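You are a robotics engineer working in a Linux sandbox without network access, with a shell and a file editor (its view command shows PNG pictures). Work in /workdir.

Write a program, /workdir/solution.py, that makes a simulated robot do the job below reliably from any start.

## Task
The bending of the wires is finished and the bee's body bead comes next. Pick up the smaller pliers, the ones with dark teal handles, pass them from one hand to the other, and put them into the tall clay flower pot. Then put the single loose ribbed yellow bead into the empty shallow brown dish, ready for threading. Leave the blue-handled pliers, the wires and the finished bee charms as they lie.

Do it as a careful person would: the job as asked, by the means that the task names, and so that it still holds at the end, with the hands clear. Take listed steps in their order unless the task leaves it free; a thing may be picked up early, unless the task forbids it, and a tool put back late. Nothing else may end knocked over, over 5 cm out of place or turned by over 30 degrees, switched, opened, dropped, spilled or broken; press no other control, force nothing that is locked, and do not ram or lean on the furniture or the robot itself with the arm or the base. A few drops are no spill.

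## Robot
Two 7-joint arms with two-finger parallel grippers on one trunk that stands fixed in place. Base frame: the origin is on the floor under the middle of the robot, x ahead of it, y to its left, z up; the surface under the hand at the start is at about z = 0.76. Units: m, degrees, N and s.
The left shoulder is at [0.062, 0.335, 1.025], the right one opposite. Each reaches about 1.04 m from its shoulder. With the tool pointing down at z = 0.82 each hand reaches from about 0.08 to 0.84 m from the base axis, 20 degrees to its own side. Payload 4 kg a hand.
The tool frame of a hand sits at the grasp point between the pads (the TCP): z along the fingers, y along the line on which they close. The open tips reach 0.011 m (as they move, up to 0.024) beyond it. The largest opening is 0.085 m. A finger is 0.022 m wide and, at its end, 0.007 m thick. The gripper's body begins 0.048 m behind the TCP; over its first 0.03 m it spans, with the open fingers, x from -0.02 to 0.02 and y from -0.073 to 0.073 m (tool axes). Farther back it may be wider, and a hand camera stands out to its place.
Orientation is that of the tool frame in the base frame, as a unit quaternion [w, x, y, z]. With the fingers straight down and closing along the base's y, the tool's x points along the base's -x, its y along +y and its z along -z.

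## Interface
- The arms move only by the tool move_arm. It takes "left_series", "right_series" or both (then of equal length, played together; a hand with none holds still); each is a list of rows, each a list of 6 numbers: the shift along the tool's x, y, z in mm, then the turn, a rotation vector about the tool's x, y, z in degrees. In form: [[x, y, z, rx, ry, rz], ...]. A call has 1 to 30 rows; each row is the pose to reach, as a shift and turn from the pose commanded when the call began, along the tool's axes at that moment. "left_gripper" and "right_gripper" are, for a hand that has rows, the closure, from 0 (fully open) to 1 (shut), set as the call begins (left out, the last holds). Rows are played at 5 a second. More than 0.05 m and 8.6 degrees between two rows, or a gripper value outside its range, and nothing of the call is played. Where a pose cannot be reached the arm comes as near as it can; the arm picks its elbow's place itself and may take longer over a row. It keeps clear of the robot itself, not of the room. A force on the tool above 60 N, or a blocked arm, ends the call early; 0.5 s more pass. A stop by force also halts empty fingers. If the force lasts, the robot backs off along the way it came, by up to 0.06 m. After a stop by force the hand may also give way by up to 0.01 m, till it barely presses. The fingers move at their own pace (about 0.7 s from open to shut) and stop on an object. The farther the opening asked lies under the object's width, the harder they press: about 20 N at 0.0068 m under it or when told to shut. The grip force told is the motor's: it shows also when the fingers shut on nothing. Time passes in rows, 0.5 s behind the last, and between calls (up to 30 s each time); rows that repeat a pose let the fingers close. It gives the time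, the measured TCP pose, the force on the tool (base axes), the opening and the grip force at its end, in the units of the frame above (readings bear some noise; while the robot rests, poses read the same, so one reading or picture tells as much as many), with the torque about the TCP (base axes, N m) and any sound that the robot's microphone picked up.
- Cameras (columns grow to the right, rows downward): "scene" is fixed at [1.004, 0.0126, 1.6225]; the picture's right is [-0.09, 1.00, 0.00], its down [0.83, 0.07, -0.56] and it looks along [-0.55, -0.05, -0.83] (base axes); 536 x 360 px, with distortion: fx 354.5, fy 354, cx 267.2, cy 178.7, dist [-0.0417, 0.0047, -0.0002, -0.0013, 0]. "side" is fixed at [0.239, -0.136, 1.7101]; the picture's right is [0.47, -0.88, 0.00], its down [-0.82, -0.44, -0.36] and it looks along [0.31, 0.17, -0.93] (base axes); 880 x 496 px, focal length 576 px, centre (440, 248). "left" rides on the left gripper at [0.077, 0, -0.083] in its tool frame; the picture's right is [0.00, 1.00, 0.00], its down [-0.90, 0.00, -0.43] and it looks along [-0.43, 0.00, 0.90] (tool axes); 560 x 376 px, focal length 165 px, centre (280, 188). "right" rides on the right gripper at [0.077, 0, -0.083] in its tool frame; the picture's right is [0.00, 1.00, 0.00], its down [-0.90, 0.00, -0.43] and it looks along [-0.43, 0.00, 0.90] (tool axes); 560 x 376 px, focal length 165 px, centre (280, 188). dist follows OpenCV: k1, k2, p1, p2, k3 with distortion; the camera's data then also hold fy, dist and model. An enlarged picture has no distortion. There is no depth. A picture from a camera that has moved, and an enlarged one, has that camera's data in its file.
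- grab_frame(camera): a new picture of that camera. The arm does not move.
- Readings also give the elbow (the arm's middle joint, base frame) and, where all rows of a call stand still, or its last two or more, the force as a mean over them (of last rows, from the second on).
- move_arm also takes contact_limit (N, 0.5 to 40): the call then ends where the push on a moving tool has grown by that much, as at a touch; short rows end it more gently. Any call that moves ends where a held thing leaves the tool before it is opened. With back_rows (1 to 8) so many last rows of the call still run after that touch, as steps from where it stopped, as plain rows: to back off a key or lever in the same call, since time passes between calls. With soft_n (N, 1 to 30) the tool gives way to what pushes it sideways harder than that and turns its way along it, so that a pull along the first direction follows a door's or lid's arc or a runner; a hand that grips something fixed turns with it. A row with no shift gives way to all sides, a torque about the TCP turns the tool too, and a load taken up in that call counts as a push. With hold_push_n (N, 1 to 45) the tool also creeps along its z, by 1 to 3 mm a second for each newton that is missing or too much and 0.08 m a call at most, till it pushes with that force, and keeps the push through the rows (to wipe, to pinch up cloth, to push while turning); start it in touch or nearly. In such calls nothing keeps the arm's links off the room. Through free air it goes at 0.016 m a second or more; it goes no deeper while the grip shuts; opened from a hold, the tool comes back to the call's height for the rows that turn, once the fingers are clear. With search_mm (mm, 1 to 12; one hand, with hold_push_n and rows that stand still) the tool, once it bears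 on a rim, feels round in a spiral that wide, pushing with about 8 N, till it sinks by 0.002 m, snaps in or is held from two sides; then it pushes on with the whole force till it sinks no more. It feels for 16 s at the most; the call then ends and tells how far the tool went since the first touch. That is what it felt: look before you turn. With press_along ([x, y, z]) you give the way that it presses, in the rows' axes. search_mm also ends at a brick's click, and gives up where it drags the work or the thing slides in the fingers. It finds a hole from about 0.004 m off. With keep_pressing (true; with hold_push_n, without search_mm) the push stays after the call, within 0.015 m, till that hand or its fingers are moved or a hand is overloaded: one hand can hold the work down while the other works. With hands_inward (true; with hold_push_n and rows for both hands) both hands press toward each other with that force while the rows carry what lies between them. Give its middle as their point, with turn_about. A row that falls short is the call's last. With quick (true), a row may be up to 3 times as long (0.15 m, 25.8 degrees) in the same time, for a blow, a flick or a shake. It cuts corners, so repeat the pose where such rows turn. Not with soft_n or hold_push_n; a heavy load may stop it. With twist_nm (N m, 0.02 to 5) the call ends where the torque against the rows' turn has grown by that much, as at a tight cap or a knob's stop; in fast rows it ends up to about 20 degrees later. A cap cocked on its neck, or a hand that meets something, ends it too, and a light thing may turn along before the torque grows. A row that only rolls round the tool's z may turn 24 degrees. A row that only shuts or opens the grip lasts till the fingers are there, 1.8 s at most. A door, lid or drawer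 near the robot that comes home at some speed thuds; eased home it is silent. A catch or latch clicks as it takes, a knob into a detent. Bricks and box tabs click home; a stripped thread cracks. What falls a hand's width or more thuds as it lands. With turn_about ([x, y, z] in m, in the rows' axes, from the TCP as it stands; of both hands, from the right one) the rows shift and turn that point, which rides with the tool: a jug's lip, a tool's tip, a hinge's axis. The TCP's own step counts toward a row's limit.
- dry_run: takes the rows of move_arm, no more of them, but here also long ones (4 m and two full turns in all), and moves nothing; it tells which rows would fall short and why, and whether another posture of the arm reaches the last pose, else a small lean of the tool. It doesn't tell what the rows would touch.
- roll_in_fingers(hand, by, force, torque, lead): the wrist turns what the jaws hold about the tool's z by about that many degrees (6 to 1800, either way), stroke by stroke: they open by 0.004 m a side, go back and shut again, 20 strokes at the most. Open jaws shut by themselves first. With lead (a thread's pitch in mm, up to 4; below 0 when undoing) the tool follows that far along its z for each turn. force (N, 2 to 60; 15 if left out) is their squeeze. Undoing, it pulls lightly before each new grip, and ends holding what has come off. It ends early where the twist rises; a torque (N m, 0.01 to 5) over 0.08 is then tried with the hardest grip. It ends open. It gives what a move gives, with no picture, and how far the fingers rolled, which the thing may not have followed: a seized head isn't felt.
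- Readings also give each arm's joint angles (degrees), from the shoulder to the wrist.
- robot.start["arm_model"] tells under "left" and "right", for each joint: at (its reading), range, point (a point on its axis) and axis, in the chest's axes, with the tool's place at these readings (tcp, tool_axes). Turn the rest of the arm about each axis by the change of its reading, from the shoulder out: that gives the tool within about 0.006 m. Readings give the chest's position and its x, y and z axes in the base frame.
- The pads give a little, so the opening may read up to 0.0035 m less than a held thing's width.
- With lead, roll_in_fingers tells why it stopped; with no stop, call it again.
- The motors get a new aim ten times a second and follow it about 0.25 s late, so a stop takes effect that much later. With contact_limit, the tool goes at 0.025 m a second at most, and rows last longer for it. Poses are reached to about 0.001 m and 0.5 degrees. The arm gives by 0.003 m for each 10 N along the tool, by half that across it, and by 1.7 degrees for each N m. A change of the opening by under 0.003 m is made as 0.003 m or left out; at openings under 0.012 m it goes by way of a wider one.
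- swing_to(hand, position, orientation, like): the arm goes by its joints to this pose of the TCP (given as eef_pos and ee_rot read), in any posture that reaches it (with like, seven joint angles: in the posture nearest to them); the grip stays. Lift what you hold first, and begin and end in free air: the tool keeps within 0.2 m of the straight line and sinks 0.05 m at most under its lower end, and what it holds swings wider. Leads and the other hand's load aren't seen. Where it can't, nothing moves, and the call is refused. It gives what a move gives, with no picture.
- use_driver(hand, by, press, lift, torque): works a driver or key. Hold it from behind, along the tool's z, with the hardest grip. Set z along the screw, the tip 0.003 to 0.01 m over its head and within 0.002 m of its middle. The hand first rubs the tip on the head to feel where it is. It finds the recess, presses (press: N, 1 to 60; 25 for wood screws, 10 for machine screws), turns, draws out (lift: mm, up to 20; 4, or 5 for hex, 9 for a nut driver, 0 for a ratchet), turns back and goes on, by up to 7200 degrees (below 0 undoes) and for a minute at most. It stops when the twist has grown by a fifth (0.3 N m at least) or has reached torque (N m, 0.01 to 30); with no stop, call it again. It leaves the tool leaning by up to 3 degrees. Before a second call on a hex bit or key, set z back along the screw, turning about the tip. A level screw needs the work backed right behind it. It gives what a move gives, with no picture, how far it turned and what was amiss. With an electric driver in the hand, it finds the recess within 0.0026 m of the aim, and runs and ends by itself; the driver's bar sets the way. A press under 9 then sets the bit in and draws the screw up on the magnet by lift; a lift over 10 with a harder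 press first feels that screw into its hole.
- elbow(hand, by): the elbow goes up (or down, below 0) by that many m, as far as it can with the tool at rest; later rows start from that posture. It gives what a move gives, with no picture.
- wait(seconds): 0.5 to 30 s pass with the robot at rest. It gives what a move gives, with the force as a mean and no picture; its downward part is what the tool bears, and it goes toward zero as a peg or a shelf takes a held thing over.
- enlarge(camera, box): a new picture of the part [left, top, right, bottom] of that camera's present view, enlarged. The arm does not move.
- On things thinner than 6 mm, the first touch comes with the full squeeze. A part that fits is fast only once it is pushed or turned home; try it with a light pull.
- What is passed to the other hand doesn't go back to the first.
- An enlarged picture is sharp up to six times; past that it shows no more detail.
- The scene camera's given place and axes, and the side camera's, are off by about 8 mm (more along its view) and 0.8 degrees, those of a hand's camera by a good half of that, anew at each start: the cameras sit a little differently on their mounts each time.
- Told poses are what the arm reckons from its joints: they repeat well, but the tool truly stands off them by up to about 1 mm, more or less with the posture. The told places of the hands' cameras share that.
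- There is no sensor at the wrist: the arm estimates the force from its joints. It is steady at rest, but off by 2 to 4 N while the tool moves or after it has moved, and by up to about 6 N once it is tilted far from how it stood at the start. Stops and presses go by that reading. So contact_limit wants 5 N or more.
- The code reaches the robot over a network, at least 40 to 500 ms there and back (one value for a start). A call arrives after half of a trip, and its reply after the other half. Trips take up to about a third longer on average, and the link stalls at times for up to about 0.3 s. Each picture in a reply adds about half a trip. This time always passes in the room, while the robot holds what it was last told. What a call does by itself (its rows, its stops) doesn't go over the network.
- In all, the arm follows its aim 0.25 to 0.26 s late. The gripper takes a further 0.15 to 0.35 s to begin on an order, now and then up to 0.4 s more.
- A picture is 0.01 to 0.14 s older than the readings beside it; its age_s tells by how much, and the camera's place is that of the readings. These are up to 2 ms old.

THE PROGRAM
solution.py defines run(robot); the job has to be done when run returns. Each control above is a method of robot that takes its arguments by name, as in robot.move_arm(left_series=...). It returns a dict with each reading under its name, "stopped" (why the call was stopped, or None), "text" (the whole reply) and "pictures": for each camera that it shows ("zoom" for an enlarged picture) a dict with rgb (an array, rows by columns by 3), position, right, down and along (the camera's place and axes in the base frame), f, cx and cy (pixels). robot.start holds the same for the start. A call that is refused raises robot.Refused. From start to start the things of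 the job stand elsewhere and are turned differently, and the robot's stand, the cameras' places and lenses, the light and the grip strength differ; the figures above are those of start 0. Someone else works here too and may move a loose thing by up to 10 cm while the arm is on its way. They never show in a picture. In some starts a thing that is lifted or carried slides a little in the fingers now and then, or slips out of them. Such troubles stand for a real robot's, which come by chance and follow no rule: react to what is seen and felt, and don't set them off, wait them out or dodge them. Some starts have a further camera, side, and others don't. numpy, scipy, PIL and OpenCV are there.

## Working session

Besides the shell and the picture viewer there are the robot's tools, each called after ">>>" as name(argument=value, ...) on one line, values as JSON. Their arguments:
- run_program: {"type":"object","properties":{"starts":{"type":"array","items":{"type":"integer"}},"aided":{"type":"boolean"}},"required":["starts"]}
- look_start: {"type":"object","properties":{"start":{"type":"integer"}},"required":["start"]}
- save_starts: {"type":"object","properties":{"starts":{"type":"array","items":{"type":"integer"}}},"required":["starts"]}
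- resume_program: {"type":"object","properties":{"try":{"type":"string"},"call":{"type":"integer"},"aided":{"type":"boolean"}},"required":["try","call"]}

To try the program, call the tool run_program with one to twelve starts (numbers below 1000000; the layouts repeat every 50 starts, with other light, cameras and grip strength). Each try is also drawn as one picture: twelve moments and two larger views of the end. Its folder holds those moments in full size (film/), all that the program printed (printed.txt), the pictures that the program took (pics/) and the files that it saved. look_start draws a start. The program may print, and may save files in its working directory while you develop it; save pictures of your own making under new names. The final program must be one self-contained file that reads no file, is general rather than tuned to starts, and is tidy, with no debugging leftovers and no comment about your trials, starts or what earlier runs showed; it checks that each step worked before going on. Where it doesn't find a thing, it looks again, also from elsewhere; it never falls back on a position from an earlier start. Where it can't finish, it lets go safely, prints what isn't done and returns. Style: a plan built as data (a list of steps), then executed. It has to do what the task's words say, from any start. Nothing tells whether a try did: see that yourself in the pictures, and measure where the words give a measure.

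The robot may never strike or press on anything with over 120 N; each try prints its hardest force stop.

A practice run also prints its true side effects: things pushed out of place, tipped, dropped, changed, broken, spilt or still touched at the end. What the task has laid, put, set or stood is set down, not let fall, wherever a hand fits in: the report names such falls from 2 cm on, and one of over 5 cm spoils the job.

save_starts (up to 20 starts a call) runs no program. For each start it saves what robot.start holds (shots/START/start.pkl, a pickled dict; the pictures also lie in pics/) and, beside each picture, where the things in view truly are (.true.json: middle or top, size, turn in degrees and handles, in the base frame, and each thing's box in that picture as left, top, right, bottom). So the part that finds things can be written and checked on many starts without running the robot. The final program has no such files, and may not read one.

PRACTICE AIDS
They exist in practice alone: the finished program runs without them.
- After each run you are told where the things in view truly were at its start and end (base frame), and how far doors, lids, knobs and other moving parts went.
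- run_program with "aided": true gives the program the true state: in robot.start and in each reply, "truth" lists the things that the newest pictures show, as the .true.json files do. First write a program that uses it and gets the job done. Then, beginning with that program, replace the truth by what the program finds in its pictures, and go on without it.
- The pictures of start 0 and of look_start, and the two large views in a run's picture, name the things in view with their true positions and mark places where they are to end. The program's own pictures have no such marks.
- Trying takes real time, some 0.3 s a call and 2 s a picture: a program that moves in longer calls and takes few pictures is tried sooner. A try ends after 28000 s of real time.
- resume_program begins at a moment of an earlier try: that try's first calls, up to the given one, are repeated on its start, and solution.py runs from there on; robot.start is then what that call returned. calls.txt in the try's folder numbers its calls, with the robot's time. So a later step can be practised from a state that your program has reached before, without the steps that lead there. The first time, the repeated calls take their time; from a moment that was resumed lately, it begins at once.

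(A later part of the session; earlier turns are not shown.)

>>> run_program(starts=[519,531,602,657,708,764,825,883,936,992,1045,1099])

```text
start 519: the program ran to its end; ended at 172 s after 73 calls; force stops 0; side effects: none; picture: runs/026_start519/film.png
truly, at the start (base frame, m): round nose pliers middle [0.982, -0.295, 0.764], turned -56.0 degrees; clay plant pot middle [0.561, 0.311, 0.816], turned -129.0 degrees; ribbed bead middle [0.791, -0.118, 0.766], turned -33.0 degrees; bead dish middle [0.585, 0.044, 0.771], turned -128.0 degrees
truly, at the end (base frame, m): round nose pliers middle [0.552, 0.318, 0.82], turned -76.0 degrees; clay plant pot middle [0.561, 0.311, 0.816], turned -129.0 degrees; ribbed bead middle [0.571, 0.035, 0.77], turned -55.0 degrees; bead dish middle [0.585, 0.044, 0.771], turned -128.0 degrees; pliers handle middle [0.581, 0.32, 0.832], turned to 22.6 degrees (shut 0.0, open 23.0); vise jaw middle [0.429, 0.72, 0.824], slid to 0.01 (shut 0.0, open 0.03); order card middle [0.5, -0.668, 0.76], turned -2.0 degrees; rubber stamp middle [0.605, -0.672, 0.799], turned -10.0 degrees; vise crank middle [0.378, 0.72, 0.792], turned to 900.0 degrees (shut 0.0, open 2690.0); pair of wings middle [0.736, 0.474, 0.765], turned -87.0 degrees; wing dish middle [0.755, 0.475, 0.771], turned -90.0 degrees; pair of wings middle [0.755, 0.477, 0.765], turned -94.0 degrees; pair of wings middle [0.774, 0.475, 0.765], turned -84.0 degrees
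truly, parts that move: vise jaw slides from 0 (shut) to 30 (open) mm: 10 at the start, 10 to 10 on the way, 10 at the end; vise crank turns from 0 (shut) to 2690 (open) degrees: 900 at the start, 900 to 900 on the way, 900 at the end; pliers handle turns from 0 (shut) to 23 (open) degrees: 22.6 at the start, -0 to 22.6 on the way, 22.6 at the end; scale tare button slides from 0 (shut) to 2 (open) mm: -0 at the start, -0 to -0 on the way, -0 at the end; stock drawer slides from 0 (shut) to 320 (open) mm: 0 at the start, 0 to 0 on the way, 0 at the end; pliers handle turns from 0 (shut) to 23 (open) degrees: -0 at the start, -0 to -0 on the way, -0 at the end; pliers handle turns from 0 (shut) to 34 (open) degrees: 0 at the start, 0 to 0 on the way, 0 at the end; pliers handle turns from 0 (shut) to 23 (open) degrees: -0 at the start, -0 to -0 on the way, -0 at the end
All steps are done.

start 531: the program ran to its end; ended at 136 s after 64 calls; force stops 0; side effects: none; picture: runs/026_start531/film.png
truly, at the start (base frame, m): round nose pliers middle [0.699, -0.017, 0.764], turned -135.0 degrees; clay plant pot middle [0.67, 0.293, 0.816], turned 63.0 degrees; ribbed bead middle [0.789, -0.089, 0.766], turned -41.0 degrees; bead dish middle [0.522, -0.109, 0.771], turned -74.0 degrees
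truly, at the end (base frame, m): round nose pliers middle [0.67, 0.314, 0.825], turned -72.0 degrees; clay plant pot middle [0.67, 0.293, 0.816], turned 63.0 degrees; ribbed bead middle [0.518, -0.105, 0.77], turned -33.0 degrees; bead dish middle [0.522, -0.109, 0.771], turned -74.0 degrees; pliers handle middle [0.698, 0.309, 0.84], turned to 22.6 degrees (shut 0.0, open 23.0); order card middle [0.5, -0.618, 0.76], turned -2.0 degrees; rubber stamp middle [0.605, -0.622, 0.799], turned -10.0 degrees; vise jaw middle [0.429, 0.77, 0.824], slid to 0.01 (shut 0.0, open 0.03); pair of wings middle [0.736, 0.524, 0.765], turned -87.0 degrees; wing dish middle [0.755, 0.525, 0.771], turned -90.0 degrees; pair of wings middle [0.755, 0.527, 0.765], turned -94.0 degrees
truly, parts that move: vise jaw slides from 0 (shut) to 30 (open) mm: 10 at the start, 10 to 10 on the way, 10 at the end; pliers handle turns from 0 (shut) to 23 (open) degrees: 22.6 at the start, 22.6 to 22.6 on the way, 22.6 at the end; pliers handle turns from 0 (shut) to 34 (open) degrees: 0 at the start, 0 to 0 on the way, 0 at the end; stock drawer slides from 0 (shut) to 320 (open) mm: 0 at the start, 0 to 0 on the way, 0 at the end; pliers handle turns from 0 (shut) to 23 (open) degrees: -0 at the start, -0 to -0 on the way, -0 at the end; pliers handle turns from 0 (shut) to 23 (open) degrees: -0 at the start, -0 to -0 on the way, -0 at the end; pliers handle turns from 0 (shut) to 23 (open) degrees: -0 at the start, -0 to -0 on the way, -0 at the end; pliers handle turns from 0 (shut) to 23 (open) degrees: -0 at the start, -0 to -0 on the way, -0 at the end
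All steps are done.

start 602: the program ran to its end; ended at 132 s after 63 calls; force stops 0; side effects: none; picture: runs/026_start602/film.png
truly, at the start (base frame, m): round nose pliers middle [0.957, -0.126, 0.764], turned -162.0 degrees; clay plant pot middle [0.55, 0.124, 0.816], turned 7.0 degrees; ribbed bead middle [0.678, -0.047, 0.766], turned 56.0 degrees; bead dish middle [0.558, -0.222, 0.771], turned -110.0 degrees
truly, at the end (base frame, m): round nose pliers middle [0.549, 0.139, 0.823], turned -85.0 degrees; clay plant pot middle [0.55, 0.124, 0.816], turned 7.0 degrees; ribbed bead middle [0.56, -0.223, 0.77], turned 13.0 degrees; bead dish middle [0.558, -0.222, 0.771], turned -110.0 degrees; rubber stamp middle [0.555, -0.622, 0.799], turned -10.0 degrees; order card middle [0.45, -0.618, 0.76], turned -2.0 degrees; pliers handle middle [0.577, 0.132, 0.837], turned to 22.6 degrees (shut 0.0, open 23.0); pair of wings middle [0.686, 0.524, 0.765], turned -87.0 degrees; wing dish middle [0.705, 0.525, 0.771], turned -90.0 degrees; pair of wings middle [0.705, 0.527, 0.765], turned -94.0 degrees; bee charm middle [0.719, -0.377, 0.765], turned -55.0 degrees; bee charm middle [0.726, -0.519, 0.765], turned -42.0 degrees; vise jaw middle [0.379, 0.77, 0.824], slid to 0.01 (shut 0.0, open 0.03); ink pad middle [0.525, -0.735, 0.768], turned -90.0 degrees
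truly, parts that move: vise jaw slides from 0 (shut) to 30 (open) mm: 10 at the start, 10 to 10 on the way, 10 at the end; pliers handle turns from 0 (shut) to 23 (open) degrees: 22.6 at the start, 22.6 to 22.6 on the way, 22.6 at the end; pliers handle turns from 0 (shut) to 34 (open) degrees: 0 at the start, 0 to 0 on the way, 0 at the end; scale tare button slides from 0 (shut) to 2 (open) mm: -0 at the start, -0 to -0 on the way, -0 at the end; pliers handle turns from 0 (shut) to 23 (open) degrees: -0 at the start, -0 to -0 on the way, -0 at the end; pliers handle turns from 0 (shut) to 23 (open) degrees: -0 at the start, -0 to -0 on the way, -0 at the end; pliers handle turns from 0 (shut) to 23 (open) degrees: -0 at the start, -0 to -0 on the way, -0 at the end; pliers handle turns from 0 (shut) to 23 (open) degrees: 22.6 at the start, 22.6 to 22.6 on the way, 22.6 at the end
All steps are done.

start 657: the program ran to its end; ended at 161 s after 77 calls; force stops 0; side effects: none; picture: runs/026_start657/film.png
truly, at the start (base frame, m): round nose pliers middle [0.802, -0.157, 0.764], turned 97.0 degrees; clay plant pot middle [0.434, 0.22, 0.816], turned 100.0 degrees; ribbed bead middle [0.468, 0.108, 0.766], turned -146.0 degrees; bead dish middle [0.268, 0.011, 0.771], turned -1.0 degrees; rubber stamp middle [0.355, -0.572, 0.799], turned -10.0 degrees; order card middle [0.25, -0.568, 0.76], turned -2.0 degrees; ink pad middle [0.325, -0.685, 0.768], turned -90.0 degrees; polishing cloth middle [0.508, -0.657, 0.761], its own corners [[0.424, -0.579, 0.761], [0.43, -0.737, 0.763], [0.587, -0.733, 0.763], [0.581, -0.576, 0.761]], 100% lying open; bee charm middle [0.526, -0.469, 0.765], turned -42.0 degrees; pliers handle middle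 [0.616, 0.096, 0.765], turned to 0.0 degrees (shut 0.0, open 34.0); long nose pliers middle [0.621, 0.073, 0.765], turned -20.0 degrees; curved wire middle [0.633, 0.03, 0.76]; round bead middle [0.621, -0.445, 0.77], turned -21.0 degrees; bee charm middle [0.519, -0.327, 0.765], turned -55.0 degrees; round bead middle [0.627, -0.421, 0.77], turned -80.0 degrees
truly, at the end (base frame, m): round nose pliers middle [0.423, 0.237, 0.825], turned -55.0 degrees; clay plant pot middle [0.434, 0.22, 0.816], turned 100.0 degrees; ribbed bead middle [0.274, 0.003, 0.77], turned -147.0 degrees; bead dish middle [0.268, 0.011, 0.771], turned -1.0 degrees; pliers handle middle [0.452, 0.244, 0.838], turned to 22.6 degrees (shut 0.0, open 23.0); bee charm middle [0.526, -0.469, 0.765], turned -42.0 degrees; bee charm middle [0.519, -0.327, 0.765], turned -55.0 degrees; rubber stamp middle [0.355, -0.572, 0.799], turned -10.0 degrees; pair of wings middle [0.486, 0.574, 0.765], turned -87.0 degrees; wing dish middle [0.505, 0.575, 0.771], turned -90.0 degrees; pair of wings middle [0.505, 0.577, 0.765], turned -94.0 degrees; round bead middle [0.621, -0.445, 0.77], turned -21.0 degrees; pair of wings middle [0.524, 0.575, 0.765], turned -84.0 degrees; round bead middle [0.627, -0.421, 0.77], turned -80.0 degrees; round bead middle [0.642, -0.437, 0.77], turned -39.0 degrees; bead dish middle [0.64, -0.435, 0.771], turned -90.0 degrees
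truly, parts that move: pliers handle turns from 0 (shut) to 34 (open) degrees: 0 at the start, 0 to 0 on the way, 0 at the end; punch lever turns from 0 (shut) to 24 (open) degrees: -0 at the start, -0 to -0 on the way, -0 at the end; punch drawer slides from 0 (shut) to 50 (open) mm: 0 at the start, 0 to 0 on the way, 0 at the end; pliers handle turns from 0 (shut) to 23 (open) degrees: 22.6 at the start, -0 to 22.6 on the way, 22.6 at the end; scale tare button slides from 0 (shut) to 2 (open) mm: -0 at the start, -0 to -0 on the way, -0 at the end; pliers handle turns from 0 (shut) to 23 (open) degrees: 22.6 at the start, 22.6 to 22.6 on the way, 22.6 at the end; pliers handle turns from 0 (shut) to 34 (open) degrees: 0 at the start, 0 to 0 on the way, 0 at the end; pliers handle turns from 0 (shut) to 23 (open) degrees: -0 at the start, -0 to -0 on the way, -0 at the end
pass the pliers to the other hand: it slipped out of the right hand
All steps are done.

start 708: the program ran to its end; ended at 139 s after 69 calls; force stops 0; side effects: none; picture: runs/026_start708/film.png
truly, at the start (base frame, m): round nose pliers middle [0.729, -0.153, 0.764], turned -176.0 degrees; clay plant pot middle [0.554, 0.28, 0.816], turned 163.0 degrees; ribbed bead middle [0.87, -0.223, 0.766], turned -49.0 degrees; bead dish middle [0.528, -0.073, 0.771], turned -31.0 degrees
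truly, at the end (base frame, m): round nose pliers middle [0.549, 0.29, 0.82], turned -97.0 degrees; clay plant pot middle [0.554, 0.28, 0.816], turned 163.0 degrees; ribbed bead middle [0.527, -0.074, 0.77], turned 87.0 degrees; bead dish middle [0.528, -0.073, 0.771], turned -31.0 degrees; pliers handle middle [0.577, 0.281, 0.832], turned to 22.6 degrees (shut 0.0, open 23.0); order card middle [0.5, -0.618, 0.76], turned -2.0 degrees; rubber stamp middle [0.605, -0.622, 0.799], turned -10.0 degrees; vise jaw middle [0.429, 0.77, 0.824], slid to 0.01 (shut 0.0, open 0.03); pair of wings middle [0.736, 0.524, 0.765], turned -87.0 degrees; wing dish middle [0.755, 0.525, 0.771], turned -90.0 degrees; pair of wings middle [0.755, 0.527, 0.765], turned -94.0 degrees
truly, parts that move: vise jaw slides from 0 (shut) to 30 (open) mm: 10 at the start, 10 to 10 on the way, 10 at the end; pliers handle turns from 0 (shut) to 23 (open) degrees: 22.6 at the start, 22.6 to 22.6 on the way, 22.6 at the end; pliers handle turns from 0 (shut) to 34 (open) degrees: 0 at the start, 0 to 0 on the way, 0 at the end; pliers handle turns from 0 (shut) to 23 (open) degrees: 22.6 at the start, 22.6 to 22.6 on the way, 22.6 at the end; stock drawer slides from 0 (shut) to 320 (open) mm: 0 at the start, 0 to 0 on the way, 0 at the end; pliers handle turns from 0 (shut) to 23 (open) degrees: 22.6 at the start, 22.6 to 22.6 on the way, 22.6 at the end; pliers handle turns from 0 (shut) to 23 (open) degrees: 22.6 at the start, 22.6 to 22.6 on the way, 22.6 at the end; pliers handle turns from 0 (shut) to 23 (open) degrees: -0 at the start, -0 to -0 on the way, -0 at the end
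pick up the teal pliers: the teal pliers did not stay in place
All steps are done.

start 764: the program ran to its end; ended at 123 s after 62 calls; force stops 0; side effects: none; picture: runs/026_start764/film.png
truly, at the start (base frame, m): round nose pliers middle [0.865, -0.194, 0.764], turned -132.0 degrees; clay plant pot middle [0.524, 0.105, 0.816], turned -129.0 degrees; ribbed bead middle [0.652, -0.018, 0.766], turned -85.0 degrees; bead dish middle [0.437, -0.105, 0.771], turned 95.0 degrees
truly, at the end (base frame, m): round nose pliers middle [0.52, 0.114, 0.821], turned -82.0 degrees; clay plant pot middle [0.524, 0.105, 0.816], turned -129.0 degrees; ribbed bead middle [0.436, -0.105, 0.77], turned -148.0 degrees; bead dish middle [0.437, -0.105, 0.771], turned 95.0 degrees; rubber stamp middle [0.555, -0.622, 0.799], turned -10.0 degrees; order card middle [0.45, -0.618, 0.76], turned -2.0 degrees; pair of wings middle [0.686, 0.524, 0.765], turned -87.0 degrees; pliers handle middle [0.549, 0.111, 0.834], turned to 22.6 degrees (shut 0.0, open 23.0); wing dish middle [0.705, 0.525, 0.771], turned -90.0 degrees; pair of wings middle [0.705, 0.527, 0.765], turned -94.0 degrees; bee charm middle [0.719, -0.377, 0.765], turned -55.0 degrees; pair of wings middle [0.724, 0.525, 0.765], turned -84.0 degrees; bee charm middle [0.726, -0.519, 0.765], turned -42.0 degrees; vise jaw middle [0.379, 0.77, 0.824], slid to 0.01 (shut 0.0, open 0.03); ink pad middle [0.525, -0.735, 0.768], turned -90.0 degrees
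truly, parts that move: pliers handle turns from 0 (shut) to 23 (open) degrees: 22.6 at the start, 22.6 to 22.6 on the way, 22.6 at the end; pliers handle turns from 0 (shut) to 34 (open) degrees: 0 at the start, 0 to 0 on the way, 0 at the end; scale tare button slides from 0 (shut) to 2 (open) mm: -0 at the start, -0 to -0 on the way, -0 at the end; pliers handle turns from 0 (shut) to 23 (open) degrees: -0 at the start, -0 to -0 on the way, -0 at the end; pliers handle turns from 0 (shut) to 23 (open) degrees: -0 at the start, -0 to -0 on the way, -0 at the end; pliers handle turns from 0 (shut) to 23 (open) degrees: -0 at the start, -0 to -0 on the way, -0 at the end; stock drawer slides from 0 (shut) to 320 (open) mm: 0 at the start, 0 to 0 on the way, 0 at the end; pliers handle turns from 0 (shut) to 23 (open) degrees: 22.6 at the start, 22.6 to 22.6 on the way, 22.6 at the end
All steps are done.

start 825: the program ran to its end; ended at 173 s after 72 calls; force stops 0; side effects: none; picture: runs/026_start825/film.png
truly, at the start (base frame, m): round nose pliers middle [0.727, -0.183, 0.764], turned -53.0 degrees; clay plant pot middle [0.536, 0.226, 0.816], turned -111.0 degrees; ribbed bead middle [0.709, -0.067, 0.766], turned 122.0 degrees; bead dish middle [0.43, -0.186, 0.771], turned -112.0 degrees
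truly, at the end (base frame, m): round nose pliers middle [0.527, 0.229, 0.82], turned -42.0 degrees; clay plant pot middle [0.536, 0.226, 0.816], turned -111.0 degrees; ribbed bead middle [0.428, -0.182, 0.77], turned -160.0 degrees; bead dish middle [0.43, -0.186, 0.771], turned -112.0 degrees; pliers handle middle [0.55, 0.246, 0.833], turned to 22.6 degrees (shut 0.0, open 23.0); rubber stamp middle [0.555, -0.622, 0.799], turned -10.0 degrees; order card middle [0.45, -0.618, 0.76], turned -2.0 degrees; pair of wings middle [0.686, 0.524, 0.765], turned -87.0 degrees; wing dish middle [0.705, 0.525, 0.771], turned -90.0 degrees; pair of wings middle [0.705, 0.527, 0.765], turned -94.0 degrees; bee charm middle [0.719, -0.377, 0.765], turned -55.0 degrees; pair of wings middle [0.724, 0.525, 0.765], turned -84.0 degrees; bee charm middle [0.726, -0.519, 0.765], turned -42.0 degrees; vise jaw middle [0.379, 0.77, 0.824], slid to 0.01 (shut 0.0, open 0.03); ink pad middle [0.525, -0.735, 0.768], turned -90.0 degrees
truly, parts that move: vise jaw slides from 0 (shut) to 30 (open) mm: 10 at the start, 10 to 10 on the way, 10 at the end; pliers handle turns from 0 (shut) to 23 (open) degrees: 22.6 at the start, 22.6 to 22.6 on the way, 22.6 at the end; pliers handle turns from 0 (shut) to 34 (open) degrees: 0 at the start, 0 to 0 on the way, 0 at the end; pliers handle turns from 0 (shut) to 23 (open) degrees: 22.6 at the start, 22.6 to 22.6 on the way, 22.6 at the end; stock drawer slides from 0 (shut) to 320 (open) mm: 0 at the start, 0 to 0 on the way, 0 at the end; pliers handle turns from 0 (shut) to 23 (open) degrees: -0 at the start, -0 to -0 on the way, -0 at the end; pliers handle turns from 0 (shut) to 23 (open) degrees: 1.8 at the start, 1.8 to 1.8 on the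 way, 1.8 at the end; pliers handle turns from 0 (shut) to 23 (open) degrees: 1.8 at the start, 1.8 to 22.6 on the way, 22.6 at the end
pick up the teal pliers: the fingers did not close on the teal pliers as they should
All steps are done.

start 883: the program ran to its end; ended at 208 s after 103 calls; force stops 0; side effects: none; picture: runs/026_start883/film.png
truly, at the start (base frame, m): round nose pliers middle [1.0, -0.243, 0.764], turned 78.0 degrees; clay plant pot middle [0.465, 0.249, 0.816], turned 134.0 degrees; ribbed bead middle [0.653, -0.068, 0.766], turned 126.0 degrees; bead dish middle [0.56, -0.09, 0.771], turned -22.0 degrees
truly, at the end (base frame, m): round nose pliers middle [0.46, 0.268, 0.825], turned -68.0 degrees; clay plant pot middle [0.465, 0.249, 0.816], turned 134.0 degrees; ribbed bead middle [0.562, -0.091, 0.77], turned 116.0 degrees; bead dish middle [0.56, -0.09, 0.771], turned -22.0 degrees; pliers handle middle [0.489, 0.268, 0.839], turned to 22.6 degrees (shut 0.0, open 23.0); pair of wings middle [0.686, 0.474, 0.765], turned -87.0 degrees; rubber stamp middle [0.555, -0.672, 0.799], turned -10.0 degrees; order card middle [0.45, -0.668, 0.76], turned -2.0 degrees; vise jaw middle [0.379, 0.72, 0.824], slid to 0.01 (shut 0.0, open 0.03); wing dish middle [0.705, 0.475, 0.771], turned -90.0 degrees; pair of wings middle [0.705, 0.477, 0.765], turned -94.0 degrees; pair of wings middle [0.724, 0.475, 0.765], turned -84.0 degrees; bee charm middle [0.719, -0.427, 0.765], turned -55.0 degrees; vise crank middle [0.328, 0.72, 0.792], turned to 900.0 degrees (shut 0.0, open 2690.0); bee charm middle [0.726, -0.569, 0.765], turned -42.0 degrees; wire bending jig middle [0.58, 0.74, 0.794], turned -80.0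 degrees
truly, parts that move: vise jaw slides from 0 (shut) to 30 (open) mm: 10 at the start, 10 to 10 on the way, 10 at the end; vise crank turns from 0 (shut) to 2690 (open) degrees: 900 at the start, 900 to 900 on the way, 900 at the end; pliers handle turns from 0 (shut) to 23 (open) degrees: 22.6 at the start, 22.6 to 22.6 on the way, 22.6 at the end; scale tare button slides from 0 (shut) to 2 (open) mm: -0 at the start, -0 to -0 on the way, -0 at the end; pliers handle turns from 0 (shut) to 23 (open) degrees: 22.6 at the start, 22.6 to 22.6 on the way, 22.6 at the end; pliers handle turns from 0 (shut) to 34 (open) degrees: 0 at the start, 0 to 0 on the way, 0 at the end; stock drawer slides from 0 (shut) to 320 (open) mm: 0 at the start, 0 to 0 on the way, 0 at the end; pliers handle turns from 0 (shut) to 23 (open) degrees: 22.6 at the start, 22.6 to 22.6 on the way, 22.6 at the end
bring the pliers within easy reach: it slipped out of the right hand
bring the pliers within easy reach: it slipped out of the right hand
All steps are done.

start 936: the program ran to its end; ended at 169 s after 80 calls; force stops 0; side effects: none; picture: runs/026_start936/film.png
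truly, at the start (base frame, m): round nose pliers middle [0.856, -0.125, 0.764], turned 120.0 degrees; clay plant pot middle [0.735, 0.357, 0.816], turned 60.0 degrees; ribbed bead middle [0.768, -0.233, 0.766], turned 177.0 degrees; bead dish middle [0.541, -0.282, 0.771], turned 26.0 degrees
truly, at the end (base frame, m): round nose pliers middle [0.723, 0.371, 0.825], turned -40.0 degrees; clay plant pot middle [0.735, 0.357, 0.816], turned 60.0 degrees; ribbed bead middle [0.541, -0.275, 0.77], turned -174.0 degrees; bead dish middle [0.541, -0.282, 0.771], turned 26.0 degrees; pliers handle middle [0.749, 0.384, 0.839], turned to 22.6 degrees (shut 0.0, open 23.0); order card middle [0.55, -0.618, 0.76], turned -2.0 degrees; rubber stamp middle [0.655, -0.622, 0.799], turned -10.0 degrees; vise jaw middle [0.479, 0.77, 0.824], slid to 0.01 (shut 0.0, open 0.03); vise crank middle [0.428, 0.77, 0.792], turned to 900.0 degrees (shut 0.0, open 2690.0)
truly, parts that move: vise jaw slides from 0 (shut) to 30 (open) mm: 10 at the start, 10 to 10 on the way, 10 at the end; vise crank turns from 0 (shut) to 2690 (open) degrees: 900 at the start, 900 to 900 on the way, 900 at the end; pliers handle turns from 0 (shut) to 23 (open) degrees: 22.6 at the start, 22.6 to 22.6 on the way, 22.6 at the end; pliers handle turns from 0 (shut) to 34 (open) degrees: 0 at the start, 0 to 0 on the way, 0 at the end; scale tare button slides from 0 (shut) to 2 (open) mm: -0 at the start, -0 to -0 on the way, -0 at the end; pliers handle turns from 0 (shut) to 23 (open) degrees: 22.6 at the start, 22.6 to 22.6 on the way, 22.6 at the end; pliers handle turns from 0 (shut) to 23 (open) degrees: 22.6 at the start, 22.6 to 22.6 on the way, 22.6 at the end; stock drawer slides from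 0 (shut) to 320 (open) mm: 0 at the start, 0 to 0 on the way, 0 at the end
pick up the teal pliers: the teal pliers did not stay in place
All steps are done.

start 992: the program ran to its end; ended at 156 s after 73 calls; force stops 0; side effects: none; picture: runs/026_start992/film.png
truly, at the start (base frame, m): round nose pliers middle [0.985, -0.16, 0.764], turned -6.0 degrees; clay plant pot middle [0.608, 0.138, 0.816], turned 70.0 degrees; ribbed bead middle [0.771, -0.064, 0.766], turned 75.0 degrees; bead dish middle [0.588, -0.161, 0.771], turned 90.0 degrees
truly, at the end (base frame, m): round nose pliers middle [0.604, 0.154, 0.824], turned -72.0 degrees; clay plant pot middle [0.608, 0.138, 0.816], turned 70.0 degrees; ribbed bead middle [0.584, -0.157, 0.77], turned -21.0 degrees; bead dish middle [0.588, -0.161, 0.771], turned 90.0 degrees; order card middle [0.5, -0.618, 0.76], turned -2.0 degrees; rubber stamp middle [0.605, -0.622, 0.799], turned -10.0 degrees; pliers handle middle [0.633, 0.153, 0.838], turned to 22.6 degrees (shut 0.0, open 23.0); vise jaw middle [0.429, 0.77, 0.824], slid to 0.01 (shut 0.0, open 0.03); pair of wings middle [0.736, 0.524, 0.765], turned -87.0 degrees; wing dish middle [0.755, 0.525, 0.771], turned -90.0 degrees; pair of wings middle [0.755, 0.527, 0.765], turned -94.0 degrees
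truly, parts that move: vise jaw slides from 0 (shut) to 30 (open) mm: 10 at the start, 10 to 10 on the way, 10 at the end; pliers handle turns from 0 (shut) to 23 (open) degrees: 22.6 at the start, 22.6 to 22.6 on the way, 22.6 at the end; pliers handle turns from 0 (shut) to 34 (open) degrees: 0 at the start, 0 to 0 on the way, 0 at the end; scale tare button slides from 0 (shut) to 2 (open) mm: -0 at the start, -0 to -0 on the way, -0 at the end; pliers handle turns from 0 (shut) to 23 (open) degrees: 22.6 at the start, 22.6 to 22.6 on the way, 22.6 at the end; pliers handle turns from 0 (shut) to 23 (open) degrees: 22.6 at the start, -0 to 22.6 on the way, 22.6 at the end; stock drawer slides from 0 (shut) to 320 (open) mm: 0 at the start, 0 to 0 on the way, 0 at the end; pliers handle turns from 0 (shut) to 23 (open) degrees: -0 at the start, -0 to -0 on the way, -0 at the end
All steps are done.

start 1045: the program ran to its end; ended at 175 s after 74 calls; force stops 0; side effects: none; picture: runs/026_start1045/film.png
truly, at the start (base frame, m): round nose pliers middle [0.864, -0.157, 0.764], turned -85.0 degrees; clay plant pot middle [0.456, 0.157, 0.816], turned -29.0 degrees; ribbed bead middle [0.75, -0.189, 0.766], turned -124.0 degrees; bead dish middle [0.489, -0.039, 0.771], turned 66.0 degrees
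truly, at the end (base frame, m): round nose pliers middle [0.453, 0.167, 0.82], turned -83.0 degrees; clay plant pot middle [0.456, 0.157, 0.816], turned -29.0 degrees; ribbed bead middle [0.49, -0.039, 0.77], turned -165.0 degrees; bead dish middle [0.489, -0.039, 0.771], turned 66.0 degrees; rubber stamp middle [0.555, -0.572, 0.799], turned -10.0 degrees; order card middle [0.45, -0.568, 0.76], turned -2.0 degrees; pliers handle middle [0.482, 0.162, 0.834], turned to 22.6 degrees (shut 0.0, open 23.0); ink pad middle [0.525, -0.685, 0.768], turned -90.0 degrees; bee charm middle [0.726, -0.469, 0.765], turned -42.0 degrees; wing dish middle [0.705, 0.575, 0.771], turned -90.0 degrees; bee charm middle [0.719, -0.327, 0.765], turned -55.0 degrees
truly, parts that move: pliers handle turns from 0 (shut) to 23 (open) degrees: 22.6 at the start, 22.6 to 22.6 on the way, 22.6 at the end; pliers handle turns from 0 (shut) to 23 (open) degrees: 22.6 at the start, 22.6 to 22.6 on the way, 22.6 at the end; pliers handle turns from 0 (shut) to 34 (open) degrees: 0 at the start, 0 to 0 on the way, 0 at the end; scale tare button slides from 0 (shut) to 2 (open) mm: -0 at the start, -0 to -0 on the way, -0 at the end; pliers handle turns from 0 (shut) to 23 (open) degrees: 22.6 at the start, 22.6 to 22.6 on the way, 22.6 at the end; pliers handle turns from 0 (shut) to 23 (open) degrees: 22.6 at the start, 22.6 to 22.6 on the way, 22.6 at the end; stock drawer slides from 0 (shut) to 320 (open) mm: 0 at the start, 0 to 0 on the way, 0 at the end; pliers handle turns from 0 (shut) to 23 (open) degrees: 22.6 at the start, 22.6 to 22.6 on the way, 22.6 at the end
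All steps are done.

start 1099: the program ran to its end; ended at 151 s after 64 calls; force stops 0; side effects: none; picture: runs/026_start1099/film.png
truly, at the start (base frame, m): round nose pliers middle [0.898, -0.253, 0.764], turned 139.0 degrees; clay plant pot middle [0.61, 0.116, 0.816], turned -15.0 degrees; ribbed bead middle [0.846, -0.126, 0.766], turned 54.0 degrees; bead dish middle [0.539, -0.156, 0.771], turned -158.0 degrees
truly, at the end (base frame, m): round nose pliers middle [0.608, 0.135, 0.825], turned -86.0 degrees; clay plant pot middle [0.61, 0.116, 0.816], turned -15.0 degrees; ribbed bead middle [0.538, -0.151, 0.77], turned -42.0 degrees; bead dish middle [0.539, -0.156, 0.771], turned -158.0 degrees; order card middle [0.5, -0.618, 0.76], turned -2.0 degrees; rubber stamp middle [0.605, -0.622, 0.799], turned -10.0 degrees; pliers handle middle [0.637, 0.127, 0.838], turned to 22.6 degrees (shut 0.0, open 23.0); vise jaw middle [0.429, 0.77, 0.824], slid to 0.01 (shut 0.0, open 0.03); pair of wings middle [0.736, 0.524, 0.765], turned -87.0 degrees; wing dish middle [0.755, 0.525, 0.771], turned -90.0 degrees; pair of wings middle [0.755, 0.527, 0.765], turned -94.0 degrees
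truly, parts that move: vise jaw slides from 0 (shut) to 30 (open) mm: 10 at the start, 10 to 10 on the way, 10 at the end; pliers handle turns from 0 (shut) to 23 (open) degrees: 22.6 at the start, 14.9 to 22.6 on the way, 22.6 at the end; pliers handle turns from 0 (shut) to 23 (open) degrees: 21.5 at the start, 21.5 to 21.5 on the way, 21.5 at the end; pliers handle turns from 0 (shut) to 34 (open) degrees: 0 at the start, 0 to 0 on the way, 0 at the end; pliers handle turns from 0 (shut) to 23 (open) degrees: 21.8 at the start, 21.8 to 21.8 on the way, 21.8 at the end; pliers handle turns from 0 (shut) to 23 (open) degrees: 21.8 at the start, 21.7 to 21.8 on the way, 21.7 at the end; pliers handle turns from 0 (shut) to 23 (open) degrees: 22.3 at the start, 22.3 to 22.3 on the way, 22.3 at the end; pliers handle turns from 0 (shut) to 23 (open) degrees: 22.6 at the start, 22.6 to 22.6 on the way, 22.6 at the end
All steps are done.
```

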